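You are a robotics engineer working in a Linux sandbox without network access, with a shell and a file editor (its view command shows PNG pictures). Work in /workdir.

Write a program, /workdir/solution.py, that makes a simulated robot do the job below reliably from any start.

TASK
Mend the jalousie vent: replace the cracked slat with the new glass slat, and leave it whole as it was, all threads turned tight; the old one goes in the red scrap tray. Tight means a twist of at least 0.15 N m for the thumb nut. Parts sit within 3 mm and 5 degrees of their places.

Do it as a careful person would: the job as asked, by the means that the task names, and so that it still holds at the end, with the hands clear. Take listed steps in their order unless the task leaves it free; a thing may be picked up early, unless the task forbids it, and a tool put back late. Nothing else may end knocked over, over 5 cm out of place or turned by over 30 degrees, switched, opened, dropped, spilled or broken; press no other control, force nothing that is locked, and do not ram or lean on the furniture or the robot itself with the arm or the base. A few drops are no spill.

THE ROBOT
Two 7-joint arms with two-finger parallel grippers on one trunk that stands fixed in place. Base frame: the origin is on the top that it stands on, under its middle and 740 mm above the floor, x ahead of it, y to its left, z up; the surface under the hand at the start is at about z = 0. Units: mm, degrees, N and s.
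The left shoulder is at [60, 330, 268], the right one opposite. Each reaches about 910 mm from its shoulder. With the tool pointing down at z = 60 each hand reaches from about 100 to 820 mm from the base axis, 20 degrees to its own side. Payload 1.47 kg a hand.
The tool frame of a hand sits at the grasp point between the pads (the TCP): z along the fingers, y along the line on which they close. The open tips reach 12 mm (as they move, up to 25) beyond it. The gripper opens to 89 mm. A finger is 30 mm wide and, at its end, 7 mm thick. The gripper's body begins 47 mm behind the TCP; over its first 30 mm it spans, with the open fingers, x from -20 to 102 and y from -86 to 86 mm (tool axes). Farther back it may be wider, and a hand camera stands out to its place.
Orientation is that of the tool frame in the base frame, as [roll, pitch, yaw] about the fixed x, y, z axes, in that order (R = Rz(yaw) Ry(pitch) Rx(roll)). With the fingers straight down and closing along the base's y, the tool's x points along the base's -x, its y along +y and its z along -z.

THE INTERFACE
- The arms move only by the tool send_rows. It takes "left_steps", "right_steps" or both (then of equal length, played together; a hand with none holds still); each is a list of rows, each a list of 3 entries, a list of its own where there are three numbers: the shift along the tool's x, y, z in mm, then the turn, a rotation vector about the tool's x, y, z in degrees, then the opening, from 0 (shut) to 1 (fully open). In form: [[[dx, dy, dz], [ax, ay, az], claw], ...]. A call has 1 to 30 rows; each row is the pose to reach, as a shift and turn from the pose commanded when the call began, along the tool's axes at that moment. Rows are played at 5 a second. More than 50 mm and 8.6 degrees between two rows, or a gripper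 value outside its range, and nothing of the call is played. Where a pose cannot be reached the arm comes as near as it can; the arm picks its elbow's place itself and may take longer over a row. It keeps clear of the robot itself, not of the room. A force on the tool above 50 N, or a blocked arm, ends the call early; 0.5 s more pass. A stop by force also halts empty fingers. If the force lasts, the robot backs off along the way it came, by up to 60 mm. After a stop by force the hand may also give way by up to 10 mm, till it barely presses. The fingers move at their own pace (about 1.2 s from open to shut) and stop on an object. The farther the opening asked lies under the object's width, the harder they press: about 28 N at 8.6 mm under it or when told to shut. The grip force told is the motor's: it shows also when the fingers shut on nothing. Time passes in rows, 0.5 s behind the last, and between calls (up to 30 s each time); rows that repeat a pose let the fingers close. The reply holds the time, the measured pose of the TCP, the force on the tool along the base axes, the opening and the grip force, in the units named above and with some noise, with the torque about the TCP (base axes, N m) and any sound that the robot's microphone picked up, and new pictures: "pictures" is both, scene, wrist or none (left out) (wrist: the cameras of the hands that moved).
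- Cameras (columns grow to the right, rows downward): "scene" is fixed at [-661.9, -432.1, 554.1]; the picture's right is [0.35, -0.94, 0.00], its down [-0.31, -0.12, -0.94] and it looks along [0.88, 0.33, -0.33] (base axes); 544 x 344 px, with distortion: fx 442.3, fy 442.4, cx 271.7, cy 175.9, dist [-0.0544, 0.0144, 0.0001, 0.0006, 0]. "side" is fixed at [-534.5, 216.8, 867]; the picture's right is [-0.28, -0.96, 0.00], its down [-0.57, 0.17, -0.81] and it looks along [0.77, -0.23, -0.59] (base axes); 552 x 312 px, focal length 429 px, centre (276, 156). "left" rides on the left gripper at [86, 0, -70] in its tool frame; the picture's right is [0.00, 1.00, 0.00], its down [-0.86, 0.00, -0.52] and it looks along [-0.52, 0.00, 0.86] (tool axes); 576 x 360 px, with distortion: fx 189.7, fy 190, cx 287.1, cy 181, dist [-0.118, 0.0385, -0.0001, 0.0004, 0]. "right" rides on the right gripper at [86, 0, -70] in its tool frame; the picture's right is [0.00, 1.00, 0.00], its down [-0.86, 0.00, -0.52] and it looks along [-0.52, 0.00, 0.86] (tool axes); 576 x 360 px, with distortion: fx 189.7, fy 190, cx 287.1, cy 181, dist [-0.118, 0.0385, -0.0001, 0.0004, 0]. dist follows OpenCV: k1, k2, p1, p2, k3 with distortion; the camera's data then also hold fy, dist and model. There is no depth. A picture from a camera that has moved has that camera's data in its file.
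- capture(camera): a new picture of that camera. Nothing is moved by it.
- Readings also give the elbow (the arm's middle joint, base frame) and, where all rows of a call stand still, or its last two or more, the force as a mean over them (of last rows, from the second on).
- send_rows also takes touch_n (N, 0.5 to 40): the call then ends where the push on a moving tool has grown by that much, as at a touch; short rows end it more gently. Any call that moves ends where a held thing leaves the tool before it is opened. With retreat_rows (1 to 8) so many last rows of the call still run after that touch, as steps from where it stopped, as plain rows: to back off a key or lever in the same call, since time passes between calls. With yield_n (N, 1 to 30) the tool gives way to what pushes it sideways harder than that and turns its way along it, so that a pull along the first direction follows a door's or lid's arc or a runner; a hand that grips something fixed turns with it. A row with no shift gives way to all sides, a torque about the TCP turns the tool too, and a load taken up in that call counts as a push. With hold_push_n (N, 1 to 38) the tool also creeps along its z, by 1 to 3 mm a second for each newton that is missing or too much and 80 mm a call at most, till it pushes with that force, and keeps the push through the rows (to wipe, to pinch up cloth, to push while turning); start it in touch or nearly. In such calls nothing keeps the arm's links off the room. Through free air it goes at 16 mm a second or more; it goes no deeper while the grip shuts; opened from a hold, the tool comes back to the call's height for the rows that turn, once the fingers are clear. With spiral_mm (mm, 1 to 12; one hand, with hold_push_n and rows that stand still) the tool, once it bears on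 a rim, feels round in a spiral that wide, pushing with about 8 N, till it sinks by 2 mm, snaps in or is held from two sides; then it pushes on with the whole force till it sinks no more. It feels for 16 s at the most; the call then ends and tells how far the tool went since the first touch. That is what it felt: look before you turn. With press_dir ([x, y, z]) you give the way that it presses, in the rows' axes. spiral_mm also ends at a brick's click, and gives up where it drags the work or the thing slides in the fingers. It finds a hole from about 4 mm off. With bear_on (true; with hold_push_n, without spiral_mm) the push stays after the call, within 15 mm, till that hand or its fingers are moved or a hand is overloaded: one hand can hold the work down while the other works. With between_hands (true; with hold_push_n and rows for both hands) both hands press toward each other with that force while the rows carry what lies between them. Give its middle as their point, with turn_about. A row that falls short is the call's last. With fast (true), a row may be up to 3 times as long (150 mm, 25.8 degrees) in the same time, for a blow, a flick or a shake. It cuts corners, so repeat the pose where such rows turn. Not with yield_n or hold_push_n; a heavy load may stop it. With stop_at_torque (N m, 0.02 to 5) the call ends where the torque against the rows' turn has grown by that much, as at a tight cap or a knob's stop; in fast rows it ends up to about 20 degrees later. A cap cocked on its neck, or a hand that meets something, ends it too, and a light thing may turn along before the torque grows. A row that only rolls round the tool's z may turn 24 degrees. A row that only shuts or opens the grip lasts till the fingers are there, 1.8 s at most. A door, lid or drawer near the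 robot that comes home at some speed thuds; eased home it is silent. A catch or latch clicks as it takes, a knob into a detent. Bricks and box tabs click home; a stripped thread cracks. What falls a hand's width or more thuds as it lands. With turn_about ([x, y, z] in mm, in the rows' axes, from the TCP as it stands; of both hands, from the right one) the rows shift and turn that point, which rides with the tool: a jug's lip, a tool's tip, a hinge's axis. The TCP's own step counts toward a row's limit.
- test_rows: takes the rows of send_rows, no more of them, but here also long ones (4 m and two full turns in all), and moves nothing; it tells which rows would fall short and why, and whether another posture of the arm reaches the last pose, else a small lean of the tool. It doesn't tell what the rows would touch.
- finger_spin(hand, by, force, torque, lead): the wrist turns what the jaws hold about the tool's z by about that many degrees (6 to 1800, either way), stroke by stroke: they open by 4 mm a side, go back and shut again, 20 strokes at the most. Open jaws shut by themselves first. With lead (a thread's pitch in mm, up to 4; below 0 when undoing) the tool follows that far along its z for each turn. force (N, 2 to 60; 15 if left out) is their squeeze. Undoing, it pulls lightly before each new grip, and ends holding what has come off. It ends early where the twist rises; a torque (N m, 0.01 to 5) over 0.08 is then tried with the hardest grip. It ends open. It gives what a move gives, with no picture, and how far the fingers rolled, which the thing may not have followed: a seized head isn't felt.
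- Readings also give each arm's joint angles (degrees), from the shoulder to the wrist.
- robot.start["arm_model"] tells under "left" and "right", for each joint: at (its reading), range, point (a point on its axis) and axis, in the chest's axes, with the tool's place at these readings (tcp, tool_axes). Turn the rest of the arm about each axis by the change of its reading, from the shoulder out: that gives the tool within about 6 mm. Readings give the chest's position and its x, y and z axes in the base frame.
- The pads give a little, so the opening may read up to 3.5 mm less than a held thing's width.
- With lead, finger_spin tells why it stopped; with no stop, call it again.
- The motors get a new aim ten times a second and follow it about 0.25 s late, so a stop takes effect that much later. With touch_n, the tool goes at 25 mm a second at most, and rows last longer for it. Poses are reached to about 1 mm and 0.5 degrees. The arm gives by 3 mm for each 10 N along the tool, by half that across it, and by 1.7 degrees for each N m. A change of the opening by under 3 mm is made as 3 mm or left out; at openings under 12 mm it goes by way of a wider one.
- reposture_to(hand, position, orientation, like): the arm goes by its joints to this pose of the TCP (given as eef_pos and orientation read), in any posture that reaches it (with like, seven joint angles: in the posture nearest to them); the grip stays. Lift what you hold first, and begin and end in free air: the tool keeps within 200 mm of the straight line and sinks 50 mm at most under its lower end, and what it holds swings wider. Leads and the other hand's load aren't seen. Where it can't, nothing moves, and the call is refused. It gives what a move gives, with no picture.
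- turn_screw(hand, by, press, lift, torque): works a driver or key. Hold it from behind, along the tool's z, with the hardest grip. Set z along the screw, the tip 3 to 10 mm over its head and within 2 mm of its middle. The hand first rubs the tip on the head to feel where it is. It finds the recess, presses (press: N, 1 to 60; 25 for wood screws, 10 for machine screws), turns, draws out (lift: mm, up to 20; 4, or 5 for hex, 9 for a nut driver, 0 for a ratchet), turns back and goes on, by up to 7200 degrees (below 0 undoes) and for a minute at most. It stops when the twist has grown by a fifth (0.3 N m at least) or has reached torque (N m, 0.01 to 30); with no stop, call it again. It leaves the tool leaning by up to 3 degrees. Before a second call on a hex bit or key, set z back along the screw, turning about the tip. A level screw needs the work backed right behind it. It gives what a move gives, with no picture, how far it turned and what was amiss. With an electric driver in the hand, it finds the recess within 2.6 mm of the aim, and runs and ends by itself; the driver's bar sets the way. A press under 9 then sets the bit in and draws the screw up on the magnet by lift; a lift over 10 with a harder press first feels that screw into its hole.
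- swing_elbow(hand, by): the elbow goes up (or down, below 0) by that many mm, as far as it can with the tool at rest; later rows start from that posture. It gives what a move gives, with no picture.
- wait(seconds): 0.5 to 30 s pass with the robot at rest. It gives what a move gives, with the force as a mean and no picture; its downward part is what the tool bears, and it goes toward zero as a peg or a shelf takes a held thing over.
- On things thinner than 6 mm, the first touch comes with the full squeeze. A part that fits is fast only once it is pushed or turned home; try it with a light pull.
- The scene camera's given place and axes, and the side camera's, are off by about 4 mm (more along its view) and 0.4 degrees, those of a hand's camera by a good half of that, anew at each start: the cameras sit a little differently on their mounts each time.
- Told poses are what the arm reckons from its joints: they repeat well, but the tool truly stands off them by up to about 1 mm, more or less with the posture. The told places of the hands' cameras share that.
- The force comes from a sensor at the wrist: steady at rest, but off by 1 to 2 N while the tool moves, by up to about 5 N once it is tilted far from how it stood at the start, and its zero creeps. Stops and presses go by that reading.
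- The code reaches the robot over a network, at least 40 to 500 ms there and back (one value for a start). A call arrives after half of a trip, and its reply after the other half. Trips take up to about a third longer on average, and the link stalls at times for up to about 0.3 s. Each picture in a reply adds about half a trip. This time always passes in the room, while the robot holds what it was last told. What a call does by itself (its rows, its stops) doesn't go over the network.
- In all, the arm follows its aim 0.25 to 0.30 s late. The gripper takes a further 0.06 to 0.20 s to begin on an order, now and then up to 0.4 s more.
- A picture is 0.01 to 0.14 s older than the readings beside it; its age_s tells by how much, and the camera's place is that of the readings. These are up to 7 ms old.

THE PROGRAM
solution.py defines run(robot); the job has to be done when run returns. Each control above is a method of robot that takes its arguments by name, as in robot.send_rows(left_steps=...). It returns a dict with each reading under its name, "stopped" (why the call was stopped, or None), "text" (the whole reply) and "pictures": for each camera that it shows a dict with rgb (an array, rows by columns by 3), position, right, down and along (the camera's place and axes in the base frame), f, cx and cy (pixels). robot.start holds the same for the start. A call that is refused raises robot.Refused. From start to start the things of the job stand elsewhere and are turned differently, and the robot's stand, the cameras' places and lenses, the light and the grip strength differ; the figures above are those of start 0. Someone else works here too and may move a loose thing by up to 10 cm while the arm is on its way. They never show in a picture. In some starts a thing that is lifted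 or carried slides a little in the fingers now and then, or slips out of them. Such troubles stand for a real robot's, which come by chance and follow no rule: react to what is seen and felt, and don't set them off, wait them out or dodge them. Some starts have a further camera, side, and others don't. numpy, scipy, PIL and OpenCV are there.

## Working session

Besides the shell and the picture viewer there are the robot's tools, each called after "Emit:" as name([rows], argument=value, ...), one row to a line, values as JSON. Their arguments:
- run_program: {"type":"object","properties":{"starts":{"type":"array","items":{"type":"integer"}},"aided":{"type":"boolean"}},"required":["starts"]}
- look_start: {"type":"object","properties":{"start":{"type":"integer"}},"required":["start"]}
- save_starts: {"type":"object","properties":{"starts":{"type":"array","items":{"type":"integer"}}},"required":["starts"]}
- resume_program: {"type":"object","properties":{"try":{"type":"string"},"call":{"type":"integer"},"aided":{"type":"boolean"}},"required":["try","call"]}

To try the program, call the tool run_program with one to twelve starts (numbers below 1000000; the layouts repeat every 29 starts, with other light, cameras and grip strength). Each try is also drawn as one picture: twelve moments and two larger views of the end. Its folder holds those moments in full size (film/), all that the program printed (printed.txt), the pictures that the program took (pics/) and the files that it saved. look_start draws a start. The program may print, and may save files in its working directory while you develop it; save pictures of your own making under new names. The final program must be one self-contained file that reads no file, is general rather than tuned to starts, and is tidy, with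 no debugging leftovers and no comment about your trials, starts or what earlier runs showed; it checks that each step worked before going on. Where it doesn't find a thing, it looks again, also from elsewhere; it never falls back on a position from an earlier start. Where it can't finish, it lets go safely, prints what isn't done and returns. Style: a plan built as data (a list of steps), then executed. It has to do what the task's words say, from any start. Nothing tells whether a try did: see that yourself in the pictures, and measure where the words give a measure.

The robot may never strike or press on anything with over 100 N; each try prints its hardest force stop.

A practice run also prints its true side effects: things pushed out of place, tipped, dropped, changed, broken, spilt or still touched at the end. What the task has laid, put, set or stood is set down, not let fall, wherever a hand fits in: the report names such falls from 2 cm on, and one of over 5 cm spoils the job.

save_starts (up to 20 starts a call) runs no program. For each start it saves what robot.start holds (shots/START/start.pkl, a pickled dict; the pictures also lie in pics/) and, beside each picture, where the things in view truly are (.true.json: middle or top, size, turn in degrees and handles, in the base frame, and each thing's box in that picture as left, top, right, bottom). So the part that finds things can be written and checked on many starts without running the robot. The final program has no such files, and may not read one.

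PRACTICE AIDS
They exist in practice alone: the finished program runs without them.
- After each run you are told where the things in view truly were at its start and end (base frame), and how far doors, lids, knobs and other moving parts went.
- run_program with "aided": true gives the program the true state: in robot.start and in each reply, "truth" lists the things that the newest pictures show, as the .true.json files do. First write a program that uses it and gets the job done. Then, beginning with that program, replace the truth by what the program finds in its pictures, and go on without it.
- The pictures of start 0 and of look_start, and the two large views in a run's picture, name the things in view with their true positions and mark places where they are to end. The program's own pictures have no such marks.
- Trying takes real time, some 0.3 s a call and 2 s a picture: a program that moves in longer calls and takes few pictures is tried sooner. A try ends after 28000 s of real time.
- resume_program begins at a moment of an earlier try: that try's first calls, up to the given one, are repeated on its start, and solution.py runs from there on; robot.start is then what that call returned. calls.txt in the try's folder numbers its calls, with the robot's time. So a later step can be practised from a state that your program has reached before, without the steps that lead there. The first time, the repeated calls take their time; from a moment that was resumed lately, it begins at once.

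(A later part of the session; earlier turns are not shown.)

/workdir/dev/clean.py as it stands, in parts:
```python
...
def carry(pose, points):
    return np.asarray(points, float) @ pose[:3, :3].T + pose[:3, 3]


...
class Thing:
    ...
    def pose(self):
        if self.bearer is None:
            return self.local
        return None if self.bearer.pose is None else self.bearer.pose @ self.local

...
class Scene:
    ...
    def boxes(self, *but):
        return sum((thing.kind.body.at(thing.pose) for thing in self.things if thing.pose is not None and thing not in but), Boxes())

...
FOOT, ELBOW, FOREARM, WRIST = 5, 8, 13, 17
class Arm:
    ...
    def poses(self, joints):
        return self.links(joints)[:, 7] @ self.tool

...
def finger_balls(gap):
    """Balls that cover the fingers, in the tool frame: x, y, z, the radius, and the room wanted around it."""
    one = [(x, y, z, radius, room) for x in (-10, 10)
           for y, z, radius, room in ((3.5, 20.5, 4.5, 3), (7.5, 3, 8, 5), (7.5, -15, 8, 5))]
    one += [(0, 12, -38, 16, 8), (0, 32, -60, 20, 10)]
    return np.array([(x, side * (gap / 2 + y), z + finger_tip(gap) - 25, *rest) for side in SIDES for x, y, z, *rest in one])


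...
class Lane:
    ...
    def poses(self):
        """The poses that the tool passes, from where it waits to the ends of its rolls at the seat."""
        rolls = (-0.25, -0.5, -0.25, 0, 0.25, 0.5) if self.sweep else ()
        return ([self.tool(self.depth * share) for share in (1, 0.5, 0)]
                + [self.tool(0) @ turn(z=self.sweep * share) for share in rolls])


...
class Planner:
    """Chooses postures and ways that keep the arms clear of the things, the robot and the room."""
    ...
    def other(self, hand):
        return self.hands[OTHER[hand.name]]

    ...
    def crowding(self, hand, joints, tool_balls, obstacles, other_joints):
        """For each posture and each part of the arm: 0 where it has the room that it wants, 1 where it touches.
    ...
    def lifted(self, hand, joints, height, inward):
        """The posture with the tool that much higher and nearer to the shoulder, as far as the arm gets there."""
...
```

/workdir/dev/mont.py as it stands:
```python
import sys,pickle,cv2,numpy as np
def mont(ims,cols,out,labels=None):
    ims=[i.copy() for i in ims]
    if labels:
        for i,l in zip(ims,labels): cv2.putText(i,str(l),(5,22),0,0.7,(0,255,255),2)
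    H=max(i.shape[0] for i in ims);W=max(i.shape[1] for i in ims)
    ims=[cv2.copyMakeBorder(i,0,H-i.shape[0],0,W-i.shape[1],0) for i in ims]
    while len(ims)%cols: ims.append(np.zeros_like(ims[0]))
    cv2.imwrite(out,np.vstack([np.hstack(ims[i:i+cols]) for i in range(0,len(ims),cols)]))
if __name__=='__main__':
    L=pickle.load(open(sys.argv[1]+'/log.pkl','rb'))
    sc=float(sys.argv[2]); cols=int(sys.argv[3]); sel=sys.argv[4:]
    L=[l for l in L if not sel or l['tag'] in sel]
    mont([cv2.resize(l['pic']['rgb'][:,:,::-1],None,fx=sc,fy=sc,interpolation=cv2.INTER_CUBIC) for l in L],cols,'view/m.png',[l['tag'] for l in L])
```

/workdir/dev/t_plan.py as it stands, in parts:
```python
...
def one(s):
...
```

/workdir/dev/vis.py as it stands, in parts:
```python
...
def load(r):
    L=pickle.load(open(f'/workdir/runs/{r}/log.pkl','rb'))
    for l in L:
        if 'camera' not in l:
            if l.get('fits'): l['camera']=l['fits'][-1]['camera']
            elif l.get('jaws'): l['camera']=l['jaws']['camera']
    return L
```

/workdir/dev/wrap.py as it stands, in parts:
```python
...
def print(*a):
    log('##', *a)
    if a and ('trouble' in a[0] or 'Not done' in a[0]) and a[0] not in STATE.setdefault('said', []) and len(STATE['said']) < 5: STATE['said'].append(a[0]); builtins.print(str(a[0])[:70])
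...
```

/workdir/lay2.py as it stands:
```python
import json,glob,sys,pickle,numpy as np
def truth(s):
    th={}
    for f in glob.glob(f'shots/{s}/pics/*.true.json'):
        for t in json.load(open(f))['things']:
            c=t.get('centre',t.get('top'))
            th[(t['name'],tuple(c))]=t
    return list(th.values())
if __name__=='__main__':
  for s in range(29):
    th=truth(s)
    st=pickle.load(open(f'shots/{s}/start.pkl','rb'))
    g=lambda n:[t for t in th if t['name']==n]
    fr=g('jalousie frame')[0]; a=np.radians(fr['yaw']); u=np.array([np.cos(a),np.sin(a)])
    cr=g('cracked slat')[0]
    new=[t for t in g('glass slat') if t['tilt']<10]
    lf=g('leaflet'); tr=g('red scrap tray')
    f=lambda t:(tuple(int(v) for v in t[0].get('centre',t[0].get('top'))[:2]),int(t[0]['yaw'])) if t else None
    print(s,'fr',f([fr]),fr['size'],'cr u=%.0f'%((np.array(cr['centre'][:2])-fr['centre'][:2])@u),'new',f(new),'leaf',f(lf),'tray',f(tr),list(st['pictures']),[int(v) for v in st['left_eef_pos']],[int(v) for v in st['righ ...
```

```bash
cd /workdir && cat dev/wrap.py dev/trial_drops.py dev/t_plan.py dev/key.sh dev/tr.sh dev/lg.sh dev/ed.py build.sh; cat dev/t_lost.py
```

```text
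# ================= dev logging =================
import os, pickle, builtins, time, traceback
LOG = open('log.txt', 'w'); PICS = []; STATE = {'n': 0, 't': 0, 'truth': None}
def log(*a): builtins.print(*a, file=LOG, flush=True)
def print(*a):
    log('##', *a)
    if a and ('trouble' in a[0] or 'Not done' in a[0]) and a[0] not in STATE.setdefault('said', []) and len(STATE['said']) < 5: STATE['said'].append(a[0]); builtins.print(str(a[0])[:70])
def r1(v, n=1): return '[' + ' '.join(('%%.%df' % n) % x for x in np.ravel(v)) + ']'
def p6(P): return r1(np.r_[P[:3, 3], yaw_of(P)])
class Spy:
    def __init__(s, robot): s.r = robot; s.start = robot.start; s.Refused = robot.Refused; s.last = dict(robot.start)
    def __getattr__(s, name):
        f = getattr(s.r, name)
        def call(**k):
            STATE['n'] += 1
            try: rep = f(**k)
            except s.Refused as e:
                log('%d REFUSED %s %s %s' % (STATE['n'], name, str(e)[:60], r1(k.get('like', []), 0))); raise
            if name == 'capture':
                cam = k['camera']; STATE['truth'] = rep.get('truth')
                PICS.append(dict(tag=str(STATE['n']), cam=cam, pic=rep['pictures'][cam], read={a: b for a, b in s.last.items() if a not in ('pictures', 'truth', 'arm_model')}, truth=rep.get('truth')))
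                return rep
            s.last = rep
            h = k.get('hand') or ('left' if 'left_steps' in k else 'right'); rows = k.get(h + '_steps')
            opt = {a: b for a, b in k.items() if a not in (h + '_steps', 'position', 'orientation', 'like', 'hand')}
            what = '%dx%s%s' % (len(rows), r1(rows[-1][0]), r1(rows[-1][1], 0) if np.abs(rows[-1][1]).max() > .5 else '') if rows else 'REPOSE dq%.0f' % np.abs(np.subtract(k['like'], rep[h + '_joint angles'])).max()
            odd = [l[:150] for l in rep['text'].split('\n') if any(w in l for w in ('reach', 'leant', 'sound', 'heard', 'thud', 'crack', 'click', 'went since'))]
            log('%d t%d %s %s %s-> %s F%s Mz%.2f g%.1f %s %s' % (STATE['n'], rep['time_s'], h[0], what, opt or '', r1(rep[h + '_eef_pos']), r1(rep[h + '_wrist_force']), rep[h + '_moment'][2], rep[h + '_finger_gap'], 'STOP ' + rep['stopped'].split(': ', 1)[-1][:45] if rep['stopped'] else '', odd or ''))
            return rep
        return call
NAMES = {'vent': 'jalousie frame', 'first nut': 'thumb nut', 'second nut': 'thumb nut', 'new slat': 'glass slat'}
def true_of(thing, pose):
    c = [t for t in STATE['truth'] or [] if t['name'] == NAMES.get(thing.name, thing.name) and 'centre' in t]
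    if not c or pose is None: return ''
    mid = carry(pose, (0, 0, {NUT: 8, BAR: 6, SLAT: 37.5}.get(thing.kind, 0)))
    t = min(c, key=lambda t: np.linalg.norm(np.subtract(t['centre'], mid)))
    return 'err%s tilt%s/%.0f' % (r1(np.r_[mid - t['centre'], wrap(yaw_of(pose) - t['yaw'], 90) * (thing.kind is not NUT)][[0, 1, 2, 3] if isinstance(thing.kind, Part) else [0, 1, 3]]), t.get('tilt'), tilt_of(pose))
def state_of(sc): return [(t.name, None if t.local is None else t.local.copy(), getattr(t.bearer, 'name', None)) for t in sc.things]
def patch(cls, name):
    def deco(f):
        real = getattr(cls, name); setattr(cls, name, lambda *a, **k: f(real, *a, **k))
    return deco
def quality():
    f = STATE['fit']; return 's%.2f n%d f%.2f a%d%s' % (f.support, f.agreeing, f.fill, f.area, '' if f.convincing else ' NO')
@patch(Silhouettes, 'best_fit')
def _(real, *a): STATE['fit'] = real(*a); return STATE['fit']
@patch(Scene, 'measure')
def _(real, sc, thing, pose, *a, **k):
    f = real(sc, thing, pose, *a, **k)
    if STATE.get('fit') is None or f.support > STATE['fit'].support or len(a[0]) > 1: STATE['fit'] = f
    if len(a[0]) > 1: log('   measure@%s %s %s %s' % (PICS[-1]['tag'], quality(), true_of(thing, f.pose), 'mount' + r1(six_of(f.mount), 2) if k.get('with_mount') else ''))
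    return f
@patch(Hand, 'look')
def _(real, hand):
    v = real(hand); PICS[-1].update(camera=v.pose, things=state_of(STATE['w'].scene), tool=hand.pose); return v
@patch(Scene, 'follow')
def _(real, sc, thing, views, far=False):
    before, things, STATE['fit'] = thing.pose, state_of(sc), None; ok = real(sc, thing, views, far)
    log('   follow@%s %s%s d%s %s %s' % (PICS[-1]['tag'], thing.name, ' far' * far, r1(six_of(inverse(before) @ STATE['fit'].pose)[[0, 1, 2, 5]]), quality(), true_of(thing, STATE['fit'].pose)))
    if len(views) == 1: PICS[-1].setdefault('fits', []).extend([dict(name=thing.name, start=before, pose=thing.pose, spread=CLOSE_BY, things=things)] * (1 + far))
    return ok
@patch(Scene, 'confirm')
def _(real, sc, part, view):
    f = real(sc, part, view)
    log('   confirm@%s %s d%s %s %s' % (PICS[-1]['tag'], part.name, r1(six_of(inverse(part.pose) @ f.pose)), quality(), true_of(part, f.pose)))
    PICS[-1].setdefault('fits', []).append(dict(name=part.name, start=part.pose, pose=f.pose, spread=IN_SEAT, things=state_of(sc)))
    return f
@patch(Scene, 'find')
def _(real, sc, thing, views, low, high):
    f = real(sc, thing, views, low, high)
    if len(views) > 1: log('   find@%s %s %s' % (PICS[-1]['tag'], thing.name, f and '%s s%.2f n%d %s' % (p6(f.pose), f.support, f.agreeing, true_of(thing, f.pose))))
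    return f
@patch(Scene, 'taped_slat')
def _(real, sc, views):
    face = lattice(np.linspace(-65, 65, 40), 0, np.linspace(35, 73, 12))
    log('   blue', r1([np.sum(evidence(views, "blue", carry(slat.pose, face), sc.boxes(slat))) for slat in sc.slats]))
    return real(sc, views)
@patch(Scene, 'follow_in_jaws')
def _(real, sc, part, view):
    before = part.pose; real(sc, part, view)
    log('   jaws@%s %s d%s %s %s' % (PICS[-1]['tag'], part.name, r1(six_of(inverse(before) @ part.pose)), quality(), true_of(part, part.pose)))
    PICS[-1]['jaws'] = dict(name=part.name, before=before, after=part.pose, tool=part.bearer.pose)
    if part.kind is SLAT: STATE['w'].planner.other(part.bearer).look(); PICS[-1]['other'] = True
@patch(Scene, 'find_lost')
def _(real, sc, part, views, around, reach, seats=()):
    PICS[-1]['lost'] = dict(name=part.name, n=len(views), around=around, reach=reach, seats=seats, things=state_of(sc))
    pose = real(sc, part, views, around, reach, seats)
    log('   lost@%s %s %s %s %s' % (PICS[-1]['tag'], part.name, pose is not None and p6(pose @ part.kind.middle), quality(), true_of(part, pose)))
    return pose
@patch(Chooser, 'pick')
def _(real, c, part, *a):
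    hand, lane = real(c, part, *a)
    log('   pick %s from %s by %s cost%.1f grasp%s way%s sweep%d' % (part.name, type(part.place).__name__, hand.name, lane.cost, r1(six_of(lane.grasp @ DOWN), 0), r1(lane.way), lane.sweep)); return hand, lane
@patch(Chooser, 'put')
def _(real, c, hand, part, target):
    lane = real(c, hand, part, target)
    log('   put %s in %s %s' % (part.name, type(target).__name__, lane and 'cost%.1f seat%s tilt%.0f sweep%d' % (lane.cost, p6(lane.seat), tilt_of(lane.seat), lane.sweep))); return lane
@patch(Worker, '__init__')
def _(real, w, robot): real(w, robot); STATE['w'] = w
START = int(os.getcwd().split('start')[-1]) if 'start' in os.getcwd() else None
if os.path.exists('/workdir/dev/trial.py'): exec(open('/workdir/dev/trial.py').read())
_run = run
def run(robot):
    try: _run(Spy(robot))
    except Exception:
        log(traceback.format_exc()); builtins.print('CRASH', traceback.format_exc()[-300:])
    finally:
        pickle.dump(PICS, open('log.pkl', 'wb')); log('cpu', time.process_time())
rng = np.random.default_rng(START or 0)
def phase(): return ('lift', rng.uniform(20, 75)) if rng.random() < 0.35 else ('travel', rng.uniform(0.1, 1.0))
DROPS = {('cracked slat', 'scrap tray'): phase(), ('new slat', "cracked slat's seat"): phase()}
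k = rng.integers(2); DROPS[('keeper bar', ['table', "keeper bar's seat"][k])] = phase()
k = rng.integers(2); n = ['first nut', 'second nut'][rng.integers(2)]; DROPS[(n, ['table', n + "'s seat"][k])] = phase()
log('DROPS', DROPS)
def drop(hand):
    log('## FORCED DROP', hand.load.name, r1((hand.load.pose @ hand.load.kind.middle)[:3, 3]))
    keep = hand.opening; hand.opening = min(hand.gap + 7, 89); hand.send([np.zeros(6)] * 2); hand.opening = keep
    hand.play([np.zeros(6)] * 2)
@patch(Worker, 'move_part')
def _(real, w, part, target): STATE['step'] = (part, target); return real(w, part, target)
PLAN[:] = [(p[0], Worker.move_part, *p[2:]) if len(p) > 2 else p for p in PLAN]
@patch(Worker, 'get_clear')
def _(real, w):
    d = DROPS.get(STATE.get('step'))
    if d and d[0] == 'lift' and w.hand.load and w.hand.exit:
        del DROPS[STATE['step']]; w.hand.move(shift(*w.hand.exit.way * d[1]) @ w.hand.pose, pace=4, touch_n=7); drop(w.hand)
    return real(w)
@patch(Planner, 'travel')
def _(real, pl, hand, goal):
    d = DROPS.get(STATE.get('step'))
    if d and d[0] == 'travel' and hand.load:
        route = (pl.routes(hand, goal) or [[]])[0]
        if route:
            del DROPS[STATE['step']]; u = d[1] * len(route)
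            for q in route[:int(u)]: pl.sweep(hand, q)
            q = route[min(int(u), len(route) - 1)]; pl.sweep(hand, hand.joints + (q - hand.joints) * (u - int(u))); drop(hand)
    return real(pl, hand, goal)
import sys,pickle,time,os
os.environ['OMP_NUM_THREADS']='1'; os.environ['OPENBLAS_NUM_THREADS']='1'
sys.path.insert(0,'/workdir'); os.chdir('/workdir')
from lay2 import truth
exec(open('/workdir/dev/clean.py').read())
np.set_printoptions(precision=0,suppress=True,linewidth=200)
class R:
    class Refused(Exception): pass
def world(s):
    r=R(); r.start=pickle.load(open(f'shots/{s}/start.pkl','rb')); w=Worker(r); t=truth(s)
    g=lambda n:[flat(*x.get('centre',x.get('top'))[:2],x['yaw']) for x in t if x['name']==n and (n!='glass slat' or x['tilt']<10)][0]
    sc=w.scene; sc.frame.local=g('jalousie frame'); sc.tray.local=g('red scrap tray'); sc.holder.local=g('glass slat'); sc.leaflet.local=g('leaflet') if s!=18 else None
    sc.slats[2].name='cracked slat'; w.note_home(sc.slats[2],Clips); return w
def setj(h,q): h.joints=q; h.pose=h.arm.poses(q[None])[0]
def one(s):
    w=world(s); out=[]; t0=time.process_time(); legs=[0]
    def repose(self,pose,joints): setj(self,joints); self.parked=False; legs[0]+=1
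    def move(self,goal,**k): setj(self,self.arm.follow(self.joints[None],goal,12)[0][0]); self.parked=False
    Hand.repose=repose; Hand.move=move
    words=''
    try:
        for h in w.hands.values():
            for k in range(8): h.move(raised(h.pose,max(380-h.pose[2,3],0)/(8-k)))
        w.park_both()
        for hand,lane in reversed(w.viewpoints(w.scene.frame.pose[:3,3])): w.change_to(hand); w.planner.travel(hand,lane.joints); out.append('v%.1f'%lane.cost)
        for words,act,*a in PLAN[2:]:
            part,target=w.scene[a[0]],w.places[a[1]]
            hand,lane=w.choose.pick(part,target,w.hand); w.change_to(hand); hand.gap=part.kind.approach(lane.grasp)
            w.planner.travel(hand,lane.joints)
            part.rest(hand.pose@inverse(lane.grasp),hand); hand.load=part; hand.gap=part.kind.width(lane.grasp)
            if lane.sweep: hand.move(hand.pose@turn(z=-lane.sweep/4)); hand.move(hand.pose@turn(z=-lane.sweep/4))
            for _ in range(3):
                put=w.choose.put(hand,part,target)
                if put: break
                show,take=w.choose.meeting(hand,part,target); w.planner.travel(hand,hand.arm.reach(show)); t=w.planner.other(hand); t.gap=18; w.planner.travel(t,take.joints)
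                for k in (30,15,0): t.move(take.tool(k))
                hand.load=None; t.take(part,take.seat,take.grasp); t.gap=6; hand.gap=18; hand.move(hand.pose@shift(z=-50)); w.hand=t; w.planner.park(hand)
                out.append('OVER%s%s%.1f,%.1f'%(six_of(show.grasp@DOWN)[[0,4]],six_of(take.grasp@DOWN)[[0,4]],show.cost,take.cost)); hand=t
            w.planner.travel(hand,put.joints)
            hand.load=None; part.rest(put.seat,target.base,target); hand.gap=part.kind.approach(put.grasp)
            g=six_of(lane.grasp@DOWN); extra=''
            if isinstance(target,Tray): extra+='b%d'%np.degrees(np.arccos(abs(put.seat[2,2])))
            if lane.sweep or put.sweep: extra='s%d'%(lane.sweep or put.sweep) if (lane.sweep or put.sweep)!=240 else ''
            out.append('%s%.0f/%.0f%s'%(hand.name[0].upper(),lane.cost,put.cost,extra))
        w.park_both()
    except (Trouble,IndexError,AttributeError) as e: out.append('FAIL '+words+': '+str(e))
    return '%2d %2.0fs %d '%(s,time.process_time()-t0,legs[0])+' '.join(out)
if __name__=='__main__':
    from multiprocessing import Pool
    for r in Pool(2).imap(one,[int(a) for a in sys.argv[1:]] or range(29)): print(r,flush=True)
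#!/bin/bash
# key.sh run from to [width]: decisions only
awk -v a="$2" -v b="$3" '$0~a{p=1} p&&$0~b&&!($0~a){exit} p' /workdir/runs/$1/log.txt | grep -E "^   (lost|pick|put|confirm)|^##|spiral|leant|CRASH|Error" | sed -E 's/^#* *//; s/trouble: /! /; s/ sweep0//; s/ tilt0\/0//' | uniq -c | sed -E 's/^ *1 //; s/^ *//' | cut -c1-${4:-135}
#!/bin/bash
# tr.sh run [before] [width] [max]: context of each trouble
grep -vE "^   (find|blue)" /workdir/runs/$1/log.txt | sed -E "s/\{'stop_at_torque'/{T/; s/\{'touch_n': ([0-9.]+)\}/T\1/; s/\[0.0 0.0 /[/; s/the force on the tool changed by as much as w/touch/; s/ t[0-9]+ / /; s/ Mz-?0.0[0-9]//; s/ tilt0.0 *$//" | grep -m ${4:-20} -B ${2:-3} -E "trouble" | cut -c1-${3:-150}
#!/bin/bash
# lg.sh run from-pattern to-pattern : compact log
awk -v a="$2" -v b="$3" '$0~a{p=1} p&&$0~b&&!($0~a){exit} p' /workdir/runs/$1/log.txt | grep -vE "REPOSE.*g[0-9.]+  $|r? 1x\[.*Mz.*  $|find@" | sed -E "s/\{'stop_at_torque'/{T/; s/\{'touch_n': ([0-9.]+)\}/T\1/; s/\[0.0 0.0 /[/; s/the force on the tool changed by as much as w/touch/; s/ t[0-9]+ / /; s/ Mz-?0.0[0-9]//; s/ tilt0 *$//" | cut -c1-${4:-140}
def sub(f,a,b,n=1):
    f='/workdir/src/'+f if '/' not in f else f
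    s=open(f).read(); assert s.count(a)>=1,(f,a); open(f,'w').write(s.replace(a,b) if n==0 else s.replace(a,b,n))
def between(f,a,b,new):
    f='/workdir/src/'+f if '/' not in f else f
    s=open(f).read(); i=s.index(a); j=s.index(b,i) if b else len(s); open(f,'w').write(s[:i]+new+s[j:])
#!/bin/bash
# build.sh [dev]
cd /workdir; cat src/*.py > dev/clean.py
if [ "$1" = dev ]; then cat dev/clean.py dev/wrap.py > solution.py; else cp dev/clean.py solution.py; fi
python3 -m py_compile solution.py; wc -l solution.py
mkdir -p /tmp/smoke && cd /tmp/smoke && python3 - <<'P'
import runpy,pickle
g=runpy.run_path('/workdir/solution.py')
class R:
    class Refused(Exception): pass
    start=pickle.load(open('/workdir/shots/0/start.pkl','rb'))
g['Worker'](R()); print('smoke ok')
P
# t_lost.py run name tag tag ... : find_lost on logged pictures
import sys; sys.path.insert(0,'/workdir/dev')
from vis import *
from t_fits import rebuild, NAMES
r,name,tags=sys.argv[1],sys.argv[2],sys.argv[3:]
L=load(r)
if not tags:
    for l in L[-25:]:
        t=[x for x in l['truth'] or [] if x['name']==NAMES.get(name,name)]
        print(l['tag'],l['cam'],np.round(l['pic']['position']),[(x['centre'],x['yaw'],x.get('tilt')) for x in t])
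    sys.exit()
things=None
for l in L:
    if l.get('fits'): things=l['fits'][-1]['things']
    if l['tag']==tags[0]: break
S=[l for l in L if l['tag'] in tags]; views=[logview(l) for l in S]
sc,h=rebuild(things,None); part=sc[name]; part.rest(None)
T=[x for x in S[-1]['truth'] if x['name']==NAMES.get(name,name)][0]
t0=time.time(); pose=sc.find_lost(part,views,vec(*T['centre'][:2],20)+vec(40,-30,0),200); print('t',time.time()-t0)
print(T['centre'],T['yaw'],T.get('tilt'),T['size'])
if pose is not None:
    print((pose@part.kind.middle)[:3,3],yaw_of(pose),tilt_of(pose))
    cv2.imwrite('view/m.png',np.hstack([draw(v,[(Shape(part.kind.solids),pose)],sc=1) for v in views]))
```

```bash
cd /workdir && cat src/24_fit.py | sed -n 95,190p; sed -n 1,200p dev/vis.py
```

```text
    def unpack(scaled):
        values[free] = scaled * spread[free]
        return pose @ nudge(values[:6]), nudge(values[6:])

    def misses(scaled):
        place, mount = unpack(scaled)
        return np.concatenate([np.sum((view.project(carry(place, points), view.pose @ mount)[0] - found) * outward, axis=1)
                               for view, (points, found, outward, _) in zip(views, matches)])

    scaled = np.zeros(free.sum())
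    for reach in reaches:
        place, mount = unpack(scaled)
        matches = [match_edges(shape, place, view, view.pose @ mount, hidden_by, reach) for view in views]
        weights = np.concatenate([match[3] for match in matches])
        for tolerance in reach * vec(0.6, 0.3, 0.2, 0.2):
            miss = misses(scaled)
            slopes = np.column_stack([(misses(scaled + 1e-4 * axis) - miss) / 1e-4 for axis in np.eye(len(scaled))])
            trust = weights / (1 + (miss / tolerance) ** 2) ** 2
            normal = slopes.T @ (slopes * trust[:, None]) + np.eye(len(scaled))
            scaled = scaled - np.linalg.solve(normal, slopes.T @ (miss * trust) + scaled)
    agreeing = float(np.sum(weights * (np.abs(misses(scaled)) < 0.5 * reaches[-1])))
    return Fit(*unpack(scaled), agreeing, agreeing / max(len(weights), 1))


class Silhouettes:
    """Rates poses of a shape by how well it fills what shows its colour in the views, unless its lookalikes explain that."""

    def __init__(self, shape, views, others, lookalikes, around):
        self.points, self.normals = (np.concatenate(rows) for rows in zip(*(solid.faces() for solid in shape.solids)))
        self.shape, self.views, self.others, self.around, self.layers = shape, views, others, around, []
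        for view in views:
            eye, rays = view.pose[:3, 3], view.rays()
            shown = 2 * cv2.resize(view.maps[shape.solids[0].colour], rays.shape[1::-1], interpolation=cv2.INTER_AREA) - 1
            depth = (others + view.hidden_by).entry(eye, rays)
            explained = lookalikes.entry(eye, rays, grown=2) < depth
            self.layers.append((view, rays, np.dstack([np.minimum(shown, 1 - explained), depth]).astype(np.float32)))

    def cover(self, pose):
        """For each pixel that the shape covers, its area in square mm: above 0 for the colour, below 0 for another."""
        areas = []
        for view, rays, layer in self.layers:
            eye, (shown, depth) = view.pose[:3, 3], np.moveaxis(layer, -1, 0)
            front = np.minimum(depth, self.shape.boxes.at(pose).entry(eye, rays))
            own = self.shape.own.at(pose).entry(eye, rays, grown=0)
            areas.append(shown * (own < np.minimum(front + 4, FAR)) * np.sum(np.square(eye - self.around)) * 4 / view.focal.prod())
        return np.concatenate(areas, axis=None) / len(self.views)

    def look_up(self, points):
        """For each view: the ways to its eye, and at each point 1 for the colour, -1 for another, 0 if it can't tell."""
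        for view, _, layer in self.layers:
            ways = view.pose[:3, 3] - points
            far = np.linalg.norm(ways, axis=-1)
            pixels, seen = view.project(points)
            shown, depth = np.moveaxis(sample(layer, pixels / 2 - 0.25), -1, 0)
            scale = np.sum(np.square(view.pose[:3, 3] - self.around)) / far ** 3
            yield ways * scale[..., None], shown * (seen & (far < depth + 3))

    def rate(self, poses):
        """For many poses at once, roughly what their covers add up to."""
        normals = self.normals @ poses[:, :3, :3].transpose(0, 2, 1)
        return np.mean([np.sum(np.maximum(np.sum(normals * ways, axis=-1), 0) * shown, axis=1)
                        for ways, shown in self.look_up(carry_each(poses, self.points))], axis=0)

    def at_rest(self, poses):
        """For each pose, 1 if it bears on the table or the other things, less if it floats or sinks in."""
        points = carry_each(poses, self.points)
        clearance = np.minimum(self.others.distance(points), points[..., 2]).min(axis=1)
        return 0.5 + 0.5 / (1 + np.square(np.maximum(np.abs(clearance - 0.5) - 1.5, 0) / 8))

    def climb(self, poses, spread, resting):
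        """Improves the poses by ever smaller random steps, and keeps the few best."""
        def score(poses):
            return self.rate(poses) * (self.at_rest(poses) if resting else 1)

        random, scores, rounds = np.random.default_rng(0), score(poses), 40 if resting else 16
        for scale, count in zip(np.geomspace(1, 0.1, rounds), np.geomspace(120 if resting else 20, 3, rounds)):
            best = np.argsort(-scores)[:round(count)]
            steps = random.normal(size=(len(best), 8 + int(60 / count), 6)) * spread * scale
            steps *= (random.random(steps.shape) < 0.5) * (np.arange(steps.shape[1]) > 0)[:, None]
            trials = poses[best, None] @ nudges(steps.reshape(-1, 6)).reshape(len(best), -1, 4, 4)
            scores = score(trials.reshape(-1, 4, 4)).reshape(len(best), -1)
            poses, scores = trials[np.arange(len(best)), scores.argmax(axis=1)], scores.max(axis=1)
        return list(poses)

    def best_fit(self, starts, spread):
        """Fits the edges from each of the starts. The first counts unless another is clearly better where the two differ."""
        fits = [fit(self.shape, start, self.views, spread, (8, 4, 3, 2), self.others) for start in starts]
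        covers = np.array([self.cover(found.pose) for found in fits])
        gains = np.sum(covers - covers[0] - 0.4 * np.abs(covers - covers[0]), axis=1) - 20 * (np.arange(len(fits)) > 0)
        found, cover = fits[np.argmax(gains)], covers[np.argmax(gains)]
        return dataclasses.replace(found, area=cover.sum(), fill=cover.sum() / (np.abs(cover).sum() + 1))
import pickle,sys,time,glob,os,json
os.environ['OMP_NUM_THREADS']='1'; os.environ['OPENBLAS_NUM_THREADS']='1'
sys.path.insert(0,'/workdir/dev'); sys.path.insert(0,'/workdir')
from mont import mont
from lay2 import truth
exec(open('/workdir/dev/clean.py').read())
np.set_printoptions(precision=2,suppress=True,linewidth=170)
def toolpose(r,h):
    T=np.eye(4); T[:3,:3]=Rotation.from_euler('xyz',r[h+'_orientation'],degrees=True).as_matrix(); T[:3,3]=r[h+'_eef_pos']; return T
def logview(l,mount=np.eye(4)):
    h=l['cam']
    hb=gripper_boxes(l['read'][h+'_finger_gap']).at(toolpose(l['read'],h)) if h in('left','right') else None
    v=View(l['pic'],mount,hb)
    if 'camera' in l: v.pose=l['camera']
    return v
def draw(v,items,mount=np.eye(4),sc=2,reach=2,hb=Boxes()):
    im=cv2.resize(v.rgb[:,:,::-1].astype(np.uint8),None,fx=sc,fy=sc,interpolation=cv2.INTER_CUBIC)
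    for shape,pose in items:
        pts,found,out,w=match_edges(shape,pose,v,v.pose@mount,hb,reach)
        px=v.project(carry(pose,pts),v.pose@mount)[0]
        for p,f,o,ww in zip(px,found,out,w):
            c=(0,255,0) if ww>.3 and abs((p-f)@o)<1 else (0,0,255) if ww>.3 else (255,0,255)
            cv2.circle(im,tuple(np.rint(((p+.5)*sc-.5)*16).astype(int)),16,c,-1,cv2.LINE_AA,4)
    return im
def load(r):
    L=pickle.load(open(f'/workdir/runs/{r}/log.pkl','rb'))
    for l in L:
        if 'camera' not in l:
            if l.get('fits'): l['camera']=l['fits'][-1]['camera']
            elif l.get('jaws'): l['camera']=l['jaws']['camera']
    return L
```

```bash
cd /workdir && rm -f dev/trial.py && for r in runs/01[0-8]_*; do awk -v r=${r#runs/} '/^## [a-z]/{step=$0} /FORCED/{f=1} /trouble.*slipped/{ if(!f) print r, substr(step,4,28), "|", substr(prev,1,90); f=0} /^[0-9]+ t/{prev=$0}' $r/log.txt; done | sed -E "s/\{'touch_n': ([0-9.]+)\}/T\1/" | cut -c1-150
```

```text
011_start0 lay the cracked slat in the  | 154 t358 l REPOSE dq1 -> [459.9 68.8 379.6] F[-0.1 -0.1 -0.4] Mz0.01 g0.0 STOP the held th
011_start14 lay the cracked slat in the  | 160 t330 r 23x[0.3 -0.0 -89.2] T7-> [517.6 -129.4 122.9] F[-0.3 -0.1 0.6] Mz0.
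011_start14 lay the cracked slat in the  | 187 t373 r 23x[-0.1 -0.6 -91.6] T7-> [534.9 -141.0 161.0] F[-0.6 0.0 0.5] Mz-0
015_start32 fit the new slat | 209 t392 r 14x[-18.5 -0.1 -50.9] T7-> [154.4 38.0 144.4] F[0.7 -0.5 -0.2] Mz-0
015_start38 put the keeper bar back | 236 t437 r 15x[-0.1 0.2 -59.5] T7-> [334.1 212.9 51.6] F[0.4 0.5 0.1] Mz-0.03 
015_start38 put the keeper bar back | 251 t456 r 15x[-0.5 -0.0 -60.0] T7-> [335.6 212.8 78.8] F[0.2 0.5 0.2] Mz-0.04
015_start45 put the keeper bar back | 211 t407 r REPOSE dq84 -> [283.8 127.3 132.0] F[4.5 -1.2 1.7] Mz0.01 g9.9 STOP the held th
015_start50 undo the second thumb nut | 117 t269 l 9x[-0.1 -0.0 -34.7] T7-> [700.8 97.1 170.2] F[-0.2 -0.4 0.2] Mz0.00
017_start59 lay the cracked slat in the  | 175 t347 l REPOSE dq43 -> [681.6 61.1 95.8] F[-1.0 -1.6 -1.4] Mz-0.01 g0.0 STOP the held t
017_start66 tighten the first thumb nut | 257 t471 l 15x[0.2 0.2 -59.5] T7-> [408.5 -207.7 65.3] F[-0.2 -0.3 0.2] Mz0.00
018_start60 undo the second thumb nut | 131 t297 r 9x[0.1 -0.0 -35.7] T7-> [550.7 -233.0 159.4] F[-0.4 0.6 0.1] Mz0.00
018_start60 lay the cracked slat in the  | 254 t582 r 23x[0.4 0.3 -89.6] T7-> [494.1 -190.7 116.9] F[-0.5 0.3 -0.1] Mz-0.
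018_start60 tighten the second thumb nut | 579 t1272 r REPOSE dq1 -> [543.7 -347.4 144.9] F[-0.6 0.5 0.2] Mz0.00 g18.0 STOP the held awk: fatal: cannot open file `runs/012_start14/log.txt' for reading: No such file or directory
awk: fatal: cannot open file `runs/013_start4/log.txt' for reading: No such file or directory
awk: fatal: cannot open file `runs/014_start4/log.txt' for reading: No such file or directory
awk: fatal: cannot open file `runs/016_start11/log.txt' for reading: No such file or directory
```

```bash
cd /workdir && (timeout 570 python3 dev/t_plan.py > /tmp/plan.txt 2>&1; cut -c1-170 /tmp/plan.txt)
```

```text
 0 18s 28 v0.0 v0.0 L1/1 L1/1 R0/1 R0/0b52 R0/0s70 R0/0 L0/1 L0/1
 1 24s 36 v0.0 v0.0 L1/1 L1/1 L0/2 OVER[ 6. 20.][-51. -20.]4.8,1.2 L0/1b52 R1/0s70 L0/0 L0/1 L0/1
 2 15s 35 v0.4 v0.0 L1/1 R1/1 R0/1 R0/0b52 R0/0s70 R0/0 L0/1 R0/1
 3  9s 15 v0.8 v0.0 L1/1 L1/2 FAIL take the keeper bar off: there is no clear way for the left arm
 4 25s 35 v0.0 v0.0 L1/1 R1/1 R0/1 OVER[ 6. 20.][31. 20.]2.7,3.2 L1/0b52 R0/1s70 R0/0 L0/1 R0/1
 5 15s 34 v0.8 v0.0 L1/1 R2/1 L0/2 R1/0b52 R0/1s70 L0/0 L0/1 R0/2
 6 16s 35 v0.4 v0.0 L1/1 R1/1 L0/1 R0/0b52 R0/0s70 L0/0 L0/1 R0/1
 7 19s 34 v0.0 v0.0 L1/1 R1/1 R0/2 R0/1b52 R0/0s70 R0/0 L0/1 R0/1
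 8  8s 10 v2.9 v0.0 L1/1 L1/1 FAIL take the keeper bar off: there is no clear way for the left arm
 9 16s 36 v0.8 v0.0 L1/1 R1/2 L0/2 R0/0b52 R0/0s70 L0/0 L0/1 R0/1
10 20s 37 v0.1 v0.0 R1/1 L1/1 L0/2 R0/0b52 R0/0s70 L0/0 R0/1 L0/1
11 19s 30 v1.0 v0.0 R3/1s48 R1/1 R0/2 R0/0b52 L1/0s70 R0/0 R0/3s48 R0/1
12 17s 31 v0.8 v0.0 L1/1 L1/1 L0/2 R1/0b52 R0/1s70 L0/0 L0/1 L0/1
13 27s 37 v0.0 v0.0 R1/1 R1/1 L0/1 OVER[-0. -0.][51. 20.]5.4,1.0 L0/0b52 R0/0s70 L0/0 R0/1 R0/1
14 18s 31 v0.4 v0.0 L1/1 R1/1 R0/1 R0/0b52 R1/0s70 R0/0 L0/1 R0/1
15 17s 26 v0.0 v0.0 L1/1 L1/1 L0/2 L0/0b52 L0/0s70 L0/0 L0/1 L0/1
16 18s 30 v0.0 v0.0 L1/1 L1/1 L0/1 L0/2b45 L0/0s70 L0/0 L0/1 L0/1
17 14s 40 v0.9 v0.3 L1/1 R1/1 L0/2 R0/0b52 R0/0s70 L0/0 L0/1 R0/1
18 15s 30 v0.3 v0.1 L1/1 L1/1 R0/1 R0/0b52 R0/0s70 R0/0 L0/1 L0/1
19 16s 32 v1.3 v0.0 R1/1 R1/1 R0/1 R0/0b52 L2/0s70 R0/0 R0/1 R0/1
20 14s 36 v1.3 v0.0 L1/1 L1/1 L0/2 R0/0b52 R0/0s70 L0/0 L0/1 L0/1
21 17s 30 v0.3 v0.0 R1/1 L1/1 L0/1 L0/1b52 L0/0s70 L0/0 R0/1 L0/1
22 16s 34 v0.5 v0.0 L1/1 R1/1 L0/1 R0/0b52 R0/0s70 L0/0 L0/1 R0/1
23 16s 34 v0.6 v0.0 L1/1 R1/1 L0/2 R0/0b52 R0/0s70 L0/0 L0/1 R0/1
24 17s 34 v0.2 v0.0 L1/1 L1/1 L0/2 L0/1b52 L0/0s70 L0/0 L0/1 L0/1
25 21s 33 v0.0 v0.0 L1/1 R1/1 R0/1 R0/0b52 R0/0s70 R0/0 L0/1 R0/1
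26 31s 36 v0.0 v0.0 L1/1 L1/1 R0/1 OVER[-0. -0.][-11. -40.]2.7,1.2 R0/1b52 L2/0s70 L0/0 L0/1 L0/1
27 18s 30 v0.0 v0.0 L1/1 R1/1 R0/1 R0/2b52 R0/0s70 R0/0 R0/1 R0/1
28 22s 31 v0.0 v0.0 L1/1 R1/1 R0/1 R0/1b52 R0/0s70 R0/0 L0/1 R0/1
```

```bash
cd /workdir && cat src/30_arm.py | sed -n 1,98p; cat dev/t_why.py | head -30
```

```text
# ---------------------------------------------------------------- the arms

HANDS = ("left", "right")
OTHER = {"left": "right", "right": "left"}
OUTWARD = {"left": 1.0, "right": -1.0}

# Balls that cover the upright right arm: link, then x, y, z from the shoulder, then the radius.
ARM_BALLS = np.array([
    (0, 0, 0, -258, 66), (0, 0, 0, -188, 50), (0, 0, 0, -118, 50), (1, 0, 0, -58, 52), (1, 0, 0, 0, 56),
    (2, 0, 80, 0, 58), (2, 0, 72, 72, 54), (2, 0, 25, 142, 52), (3, 0, 0, 212, 48), (3, 40, 0, 282, 54),
    (4, 52, -85, 293, 52), (4, 10, -75, 347, 50), (4, -25, -15, 392, 48), (4, -25, 0, 452, 44),
    (5, -25, 0, 512, 44), (5, -25, 0, 572, 44), (5, -25, -25, 635, 44), (6, -50, 20, 635, 44),
    (6, -101, 0, 627, 46), (6, -101, 0, 702, 42)], float)
# Balls that cover the gripper's body and its camera, in the tool frame.
HAND_BALLS = np.array([
    (0, 0, -140, 42), (0, 0, -100, 44), (0, 28, -82, 30), (0, -28, -82, 30), (86, 0, -72, 20), (55, 0, -110, 16),
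    (-40, 0, -105, 26)], float)
FOOT, ELBOW, FOREARM, WRIST = 5, 8, 13, 17


class Arm:
    """The kinematics of one arm. All methods work on many postures at once."""

    def __init__(self, start, hand):
        model = start["arm_model"][hand]
        chest, tool = np.eye(4), np.eye(4)
        chest[:3, :3], chest[:3, 3] = np.transpose(start["chest axes"]), start["chest position"]
        tool[:3, :3], tool[:3, 3] = np.transpose(model["tool_axes"]), model["tcp"]
        self.side = OUTWARD[hand]
        self.limits = np.array(model["range"])
        self.set_joints(carry(chest, model["point"]), unit(np.array(model["axis"]) @ chest[:3, :3].T))
        upright = self.links(-np.array([model["at"]]))[0]
        self.tool = upright[7] @ chest @ tool
        self.set_joints(*self.joint_lines(upright))
        self.shoulder = vec(*self.points[0, :2], self.points[1, 2])
        self.ball_links = np.r_[ARM_BALLS[:, 0].astype(int), [7] * len(HAND_BALLS)]
        self.ball_points = np.r_[self.shoulder + ARM_BALLS[:, 1:4] * (1, -self.side, 1), carry(self.tool, HAND_BALLS[:, :3])]
        self.ball_radii = np.r_[ARM_BALLS[:, 4], HAND_BALLS[:, 3]]

    def set_joints(self, points, axes):
        self.points, self.axes = points, axes
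        self.twists = np.zeros((7, 4, 4))
        self.twists[:, :3, :3] = np.cross(np.eye(3), axes[:, None])
        self.twists[:, :3, 3] = np.cross(points, axes)

    def joint_lines(self, links):
        turns = links[..., :7, :3, :3]
        return (turns @ self.points[..., None])[..., 0] + links[..., :7, :3, 3], (turns @ self.axes[..., None])[..., 0]

    def links(self, joints):
        angle = np.radians(joints)[..., None, None]
        links = np.tile(np.eye(4), (len(joints), 8, 1, 1))
        links[:, 1:] += np.sin(angle) * self.twists + (1 - np.cos(angle)) * (self.twists @ self.twists)
        for i in range(2, 8):
            links[:, i] = links[:, i - 1] @ links[:, i]
        return links

    def poses(self, joints):
        return self.links(joints)[:, 7] @ self.tool

    def follow(self, joints, poses, rounds):
        """Moves toward the poses with the least joint motion, as the robot does. Also gives the miss."""
        for done in range(rounds + 1):
            links = self.links(joints)
            tool = links[:, 7] @ self.tool
            spin = 0.5 * np.cross(tool[:, :3, :3], poses[..., :3, :3], axisa=-2, axisb=-2).sum(axis=1)
            error = np.concatenate([(poses[..., :3, 3] - tool[:, :3, 3]) / 300, spin], axis=1)
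            if done == rounds:
                flipped = np.sum(tool[:, :3, :3] * poses[..., :3, :3], axis=(1, 2)) < 2
                return joints, 300 * np.linalg.norm(error, axis=1) + 1000 * flipped
            points, axes = self.joint_lines(links)
            moves = np.concatenate([np.cross(axes, tool[:, None, :3, 3] - points) / 300, axes], axis=2)
            step = np.degrees(moves @ np.linalg.solve(moves.transpose(0, 2, 1) @ moves + 1e-3 * np.eye(6), error[..., None]))[..., 0]
            joints = joints + step / np.maximum(1, np.abs(step).max(axis=1, keepdims=True) / 20)

    def postures(self, poses):
        """Several postures for each pose, with the elbow in different places. Gives them and their poses' numbers."""
        swings = vec(-75, -50, -25, 0, 25, 50, 75)
        number, swing = np.repeat(np.arange(len(poses)), len(swings)), np.tile(swings, len(poses))
        wrist = poses[number, :3, 3] - 247 * poses[number, :3, 2] - self.shoulder
        joints = np.tile(vec(0, 20, 0, 105, 0, 55, 0), (len(number), 1))
        joints[:, 0] = self.axes[0, 2] * (np.degrees(np.arctan2(wrist[:, 1], wrist[:, 0])) + 0.7 * swing)
        joints[:, 2] = -self.axes[2, 2] * swing
        now, wanted = self.poses(joints), poses[number]
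        roll = np.sum(np.cross(now[:, :3, 0], wanted[:, :3, 0]) * wanted[:, :3, 2], axis=1)
        joints[:, 6] = self.axes[6, 2] * np.degrees(np.arctan2(roll, np.sum(now[:, :3, 0] * wanted[:, :3, 0], axis=1)))
        joints, miss = self.follow(joints, wanted, 14)
        return wrap(joints[miss < 0.5]), number[miss < 0.5]

    def reach(self, lane):
        """The posture at the end of a lane."""
        return self.follow(lane.joints[None], lane.tool(0), 12)[0][0]

    def balls(self, joints):
        links = self.links(joints)[:, self.ball_links]
        return (links[..., :3, :3] @ self.ball_points[..., None])[..., 0] + links[..., :3, 3]
exec(open('/workdir/dev/t_plan.py').read().split('def one')[0])
np.set_printoptions(precision=0)
def why(w,hand,part,lanes,n=3):
    pl=w.planner; lanes=[l for l in lanes if (l.seat@l.grasp)[2,2]<.1]; poses=np.array([l.poses() for l in lanes]); q,num=hand.arm.postures(poses[:,0]); ob=w.scene.boxes(part)
    if not len(q): print(hand.name,'no IK'); return
    C=[];S=[];M=[];q0=q
    for k in range(poses.shape[1]):
        q,m=hand.arm.follow(q,poses[num,k],6); C.append(pl.crowding(hand,q,finger_balls(part.kind.approach(lanes[0].grasp)),ob,pl.parking(pl.other(hand)))); S.append(pl.strain(q)); M.append(m)
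    C=np.max(C,0);S=np.max(S,0);M=np.max(M,0); bad=np.maximum(np.maximum(C.max(1)/.8,S),M)
    for i in np.argsort(bad)[:n]: print(hand.name,'crowd %.2f ball %d/%d strain %.2f miss %.1f sweep %d'%(C[i].max(),C[i].argmax()+FOOT,C.shape[1]+FOOT-1,S[i],M[i],lanes[num[i]].sweep),q0[i],six_of(lanes[num[i]].grasp@DOWN)[[0,4]])
if __name__=='__main__':
  for a in sys.argv[1:]:
    s,name=a.split(':'); w=world(int(s)); part=w.scene[name]; print(a,part.pose[:3,3])
    if name=='cracked slat':
        for n in ('first nut','second nut','keeper bar'): w.scene[n].rest(None)
    lanes=[lane for seat,cost in part.kind.either_way(part.pose) for grasp in part.place.grasps(part) for lane in part.place.lanes_out(part,seat,grasp,cost)]
    for h in w.hands.values(): why(w,h,part,lanes,2)
```

```bash
cd /workdir && cat > dev/t_route.py <<'E'
src=open('/workdir/dev/t_plan.py').read().split("if __name__")[0]
exec(src)
np.set_printoptions(precision=2)
real=Planner.routes
def routes(self,hand,goal):
    r=real(self,hand,goal)
    if not r:
        ob,balls=self.scene.boxes(hand.load),finger_balls(hand.gap)*(1,1,1,1,2)
        if hand.load:
            skin=carry(hand.load.local,hand.load.kind.skin); balls=np.r_[balls,np.c_[skin,np.zeros(len(skin)),np.full(len(skin),30)]]
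        print(hand.name,'load',hand.load and hand.load.name,np.round(hand.joints),np.round(goal),np.round(hand.pose[:3,3]),np.round(hand.arm.poses(goal[None])[0][:3,3]))
        J=np.linspace(hand.joints,goal,12); C=self.crowding(hand,J,balls,ob,self.other(hand).joints)
        print('max',C[:,:-1].max(1)); print('arg',C[:,:-1].argmax(1)+FOOT); print('edge',C[:,-1])
        for q in (hand.joints,goal):
            S=np.array([self.lifted(hand,q,*l) for l in ((35,0),(70,0),(150,0),(100,90),(220,60),(120,-70))]); C=self.crowding(hand,S,balls,ob,self.other(hand).joints)
            print(' stops',C[:,:-1].max(1),C[:,:-1].argmax(1)+FOOT,C[:,-1],np.round(hand.arm.poses(S)[:,2,3]))
    return r
Planner.routes=routes
for a in sys.argv[1:]: print(one(int(a)))
E
python3 dev/t_route.py 3 8
```

```text
left load keeper bar [63. 31.  0. 85. -0. 65.  3.] [ 11. -17.  24. 159.  11.  37.  25.] [ 336. -218.  169.] [321. 156.  88.]
max [0.   0.   0.   0.   0.   0.   0.   0.49 1.01 1.57 1.32 0.  ]
arg [ 5  5  5  5  5  5  5 85 81 24 24  5]
edge [0.   0.   0.   0.   0.   0.   0.04 0.22 0.36 0.45 0.62 0.78]
 stops [0.   0.   1.53 0.   1.08 0.55] [ 5  5 18  5 18 18] [0. 0. 0. 0. 0. 0.] [204. 239. 319. 269. 389. 265.]
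 stops [0.   0.   0.   0.   0.   0.97] [ 5  5  5  5  5 24] [0.91 0.96 0.99 1.   1.   0.78] [123. 158. 237. 187. 307. 207.]
 3 11s 15 v0.8 v0.0 L1/1 L1/2 FAIL take the keeper bar off: there is no clear way for the left arm
left load keeper bar [73. 27.  0. 90. -0. 63.  3.] [ 64. -19.   0. 162.   0.  37. -66.] [ 230. -242.  170.] [190.  63.  88.]
max [0.   0.   0.   0.   0.   0.   0.   0.   0.33 0.91 0.94 0.16]
arg [ 5  5  5  5  5  5  5  5 85 79 85 85]
edge [0.   0.   0.   0.   0.   0.   0.   0.   0.16 0.38 0.57 0.7 ]
 stops [0.   0.   0.27 0.   0.   0.05] [ 5  5 18  5  5 18] [0. 0. 0. 0. 0. 0.] [204. 239. 319. 269. 389. 265.]
 stops [0.  0.  0.  0.1 0.  0. ] [ 5  5  5 84  5  5] [0.83 0.89 0.94 0.86 0.98 0.69] [123. 157. 237. 108. 307. 207.]
 8 10s 10 v2.9 v0.0 L1/1 L1/1 FAIL take the keeper bar off: there is no clear way for the left arm
```

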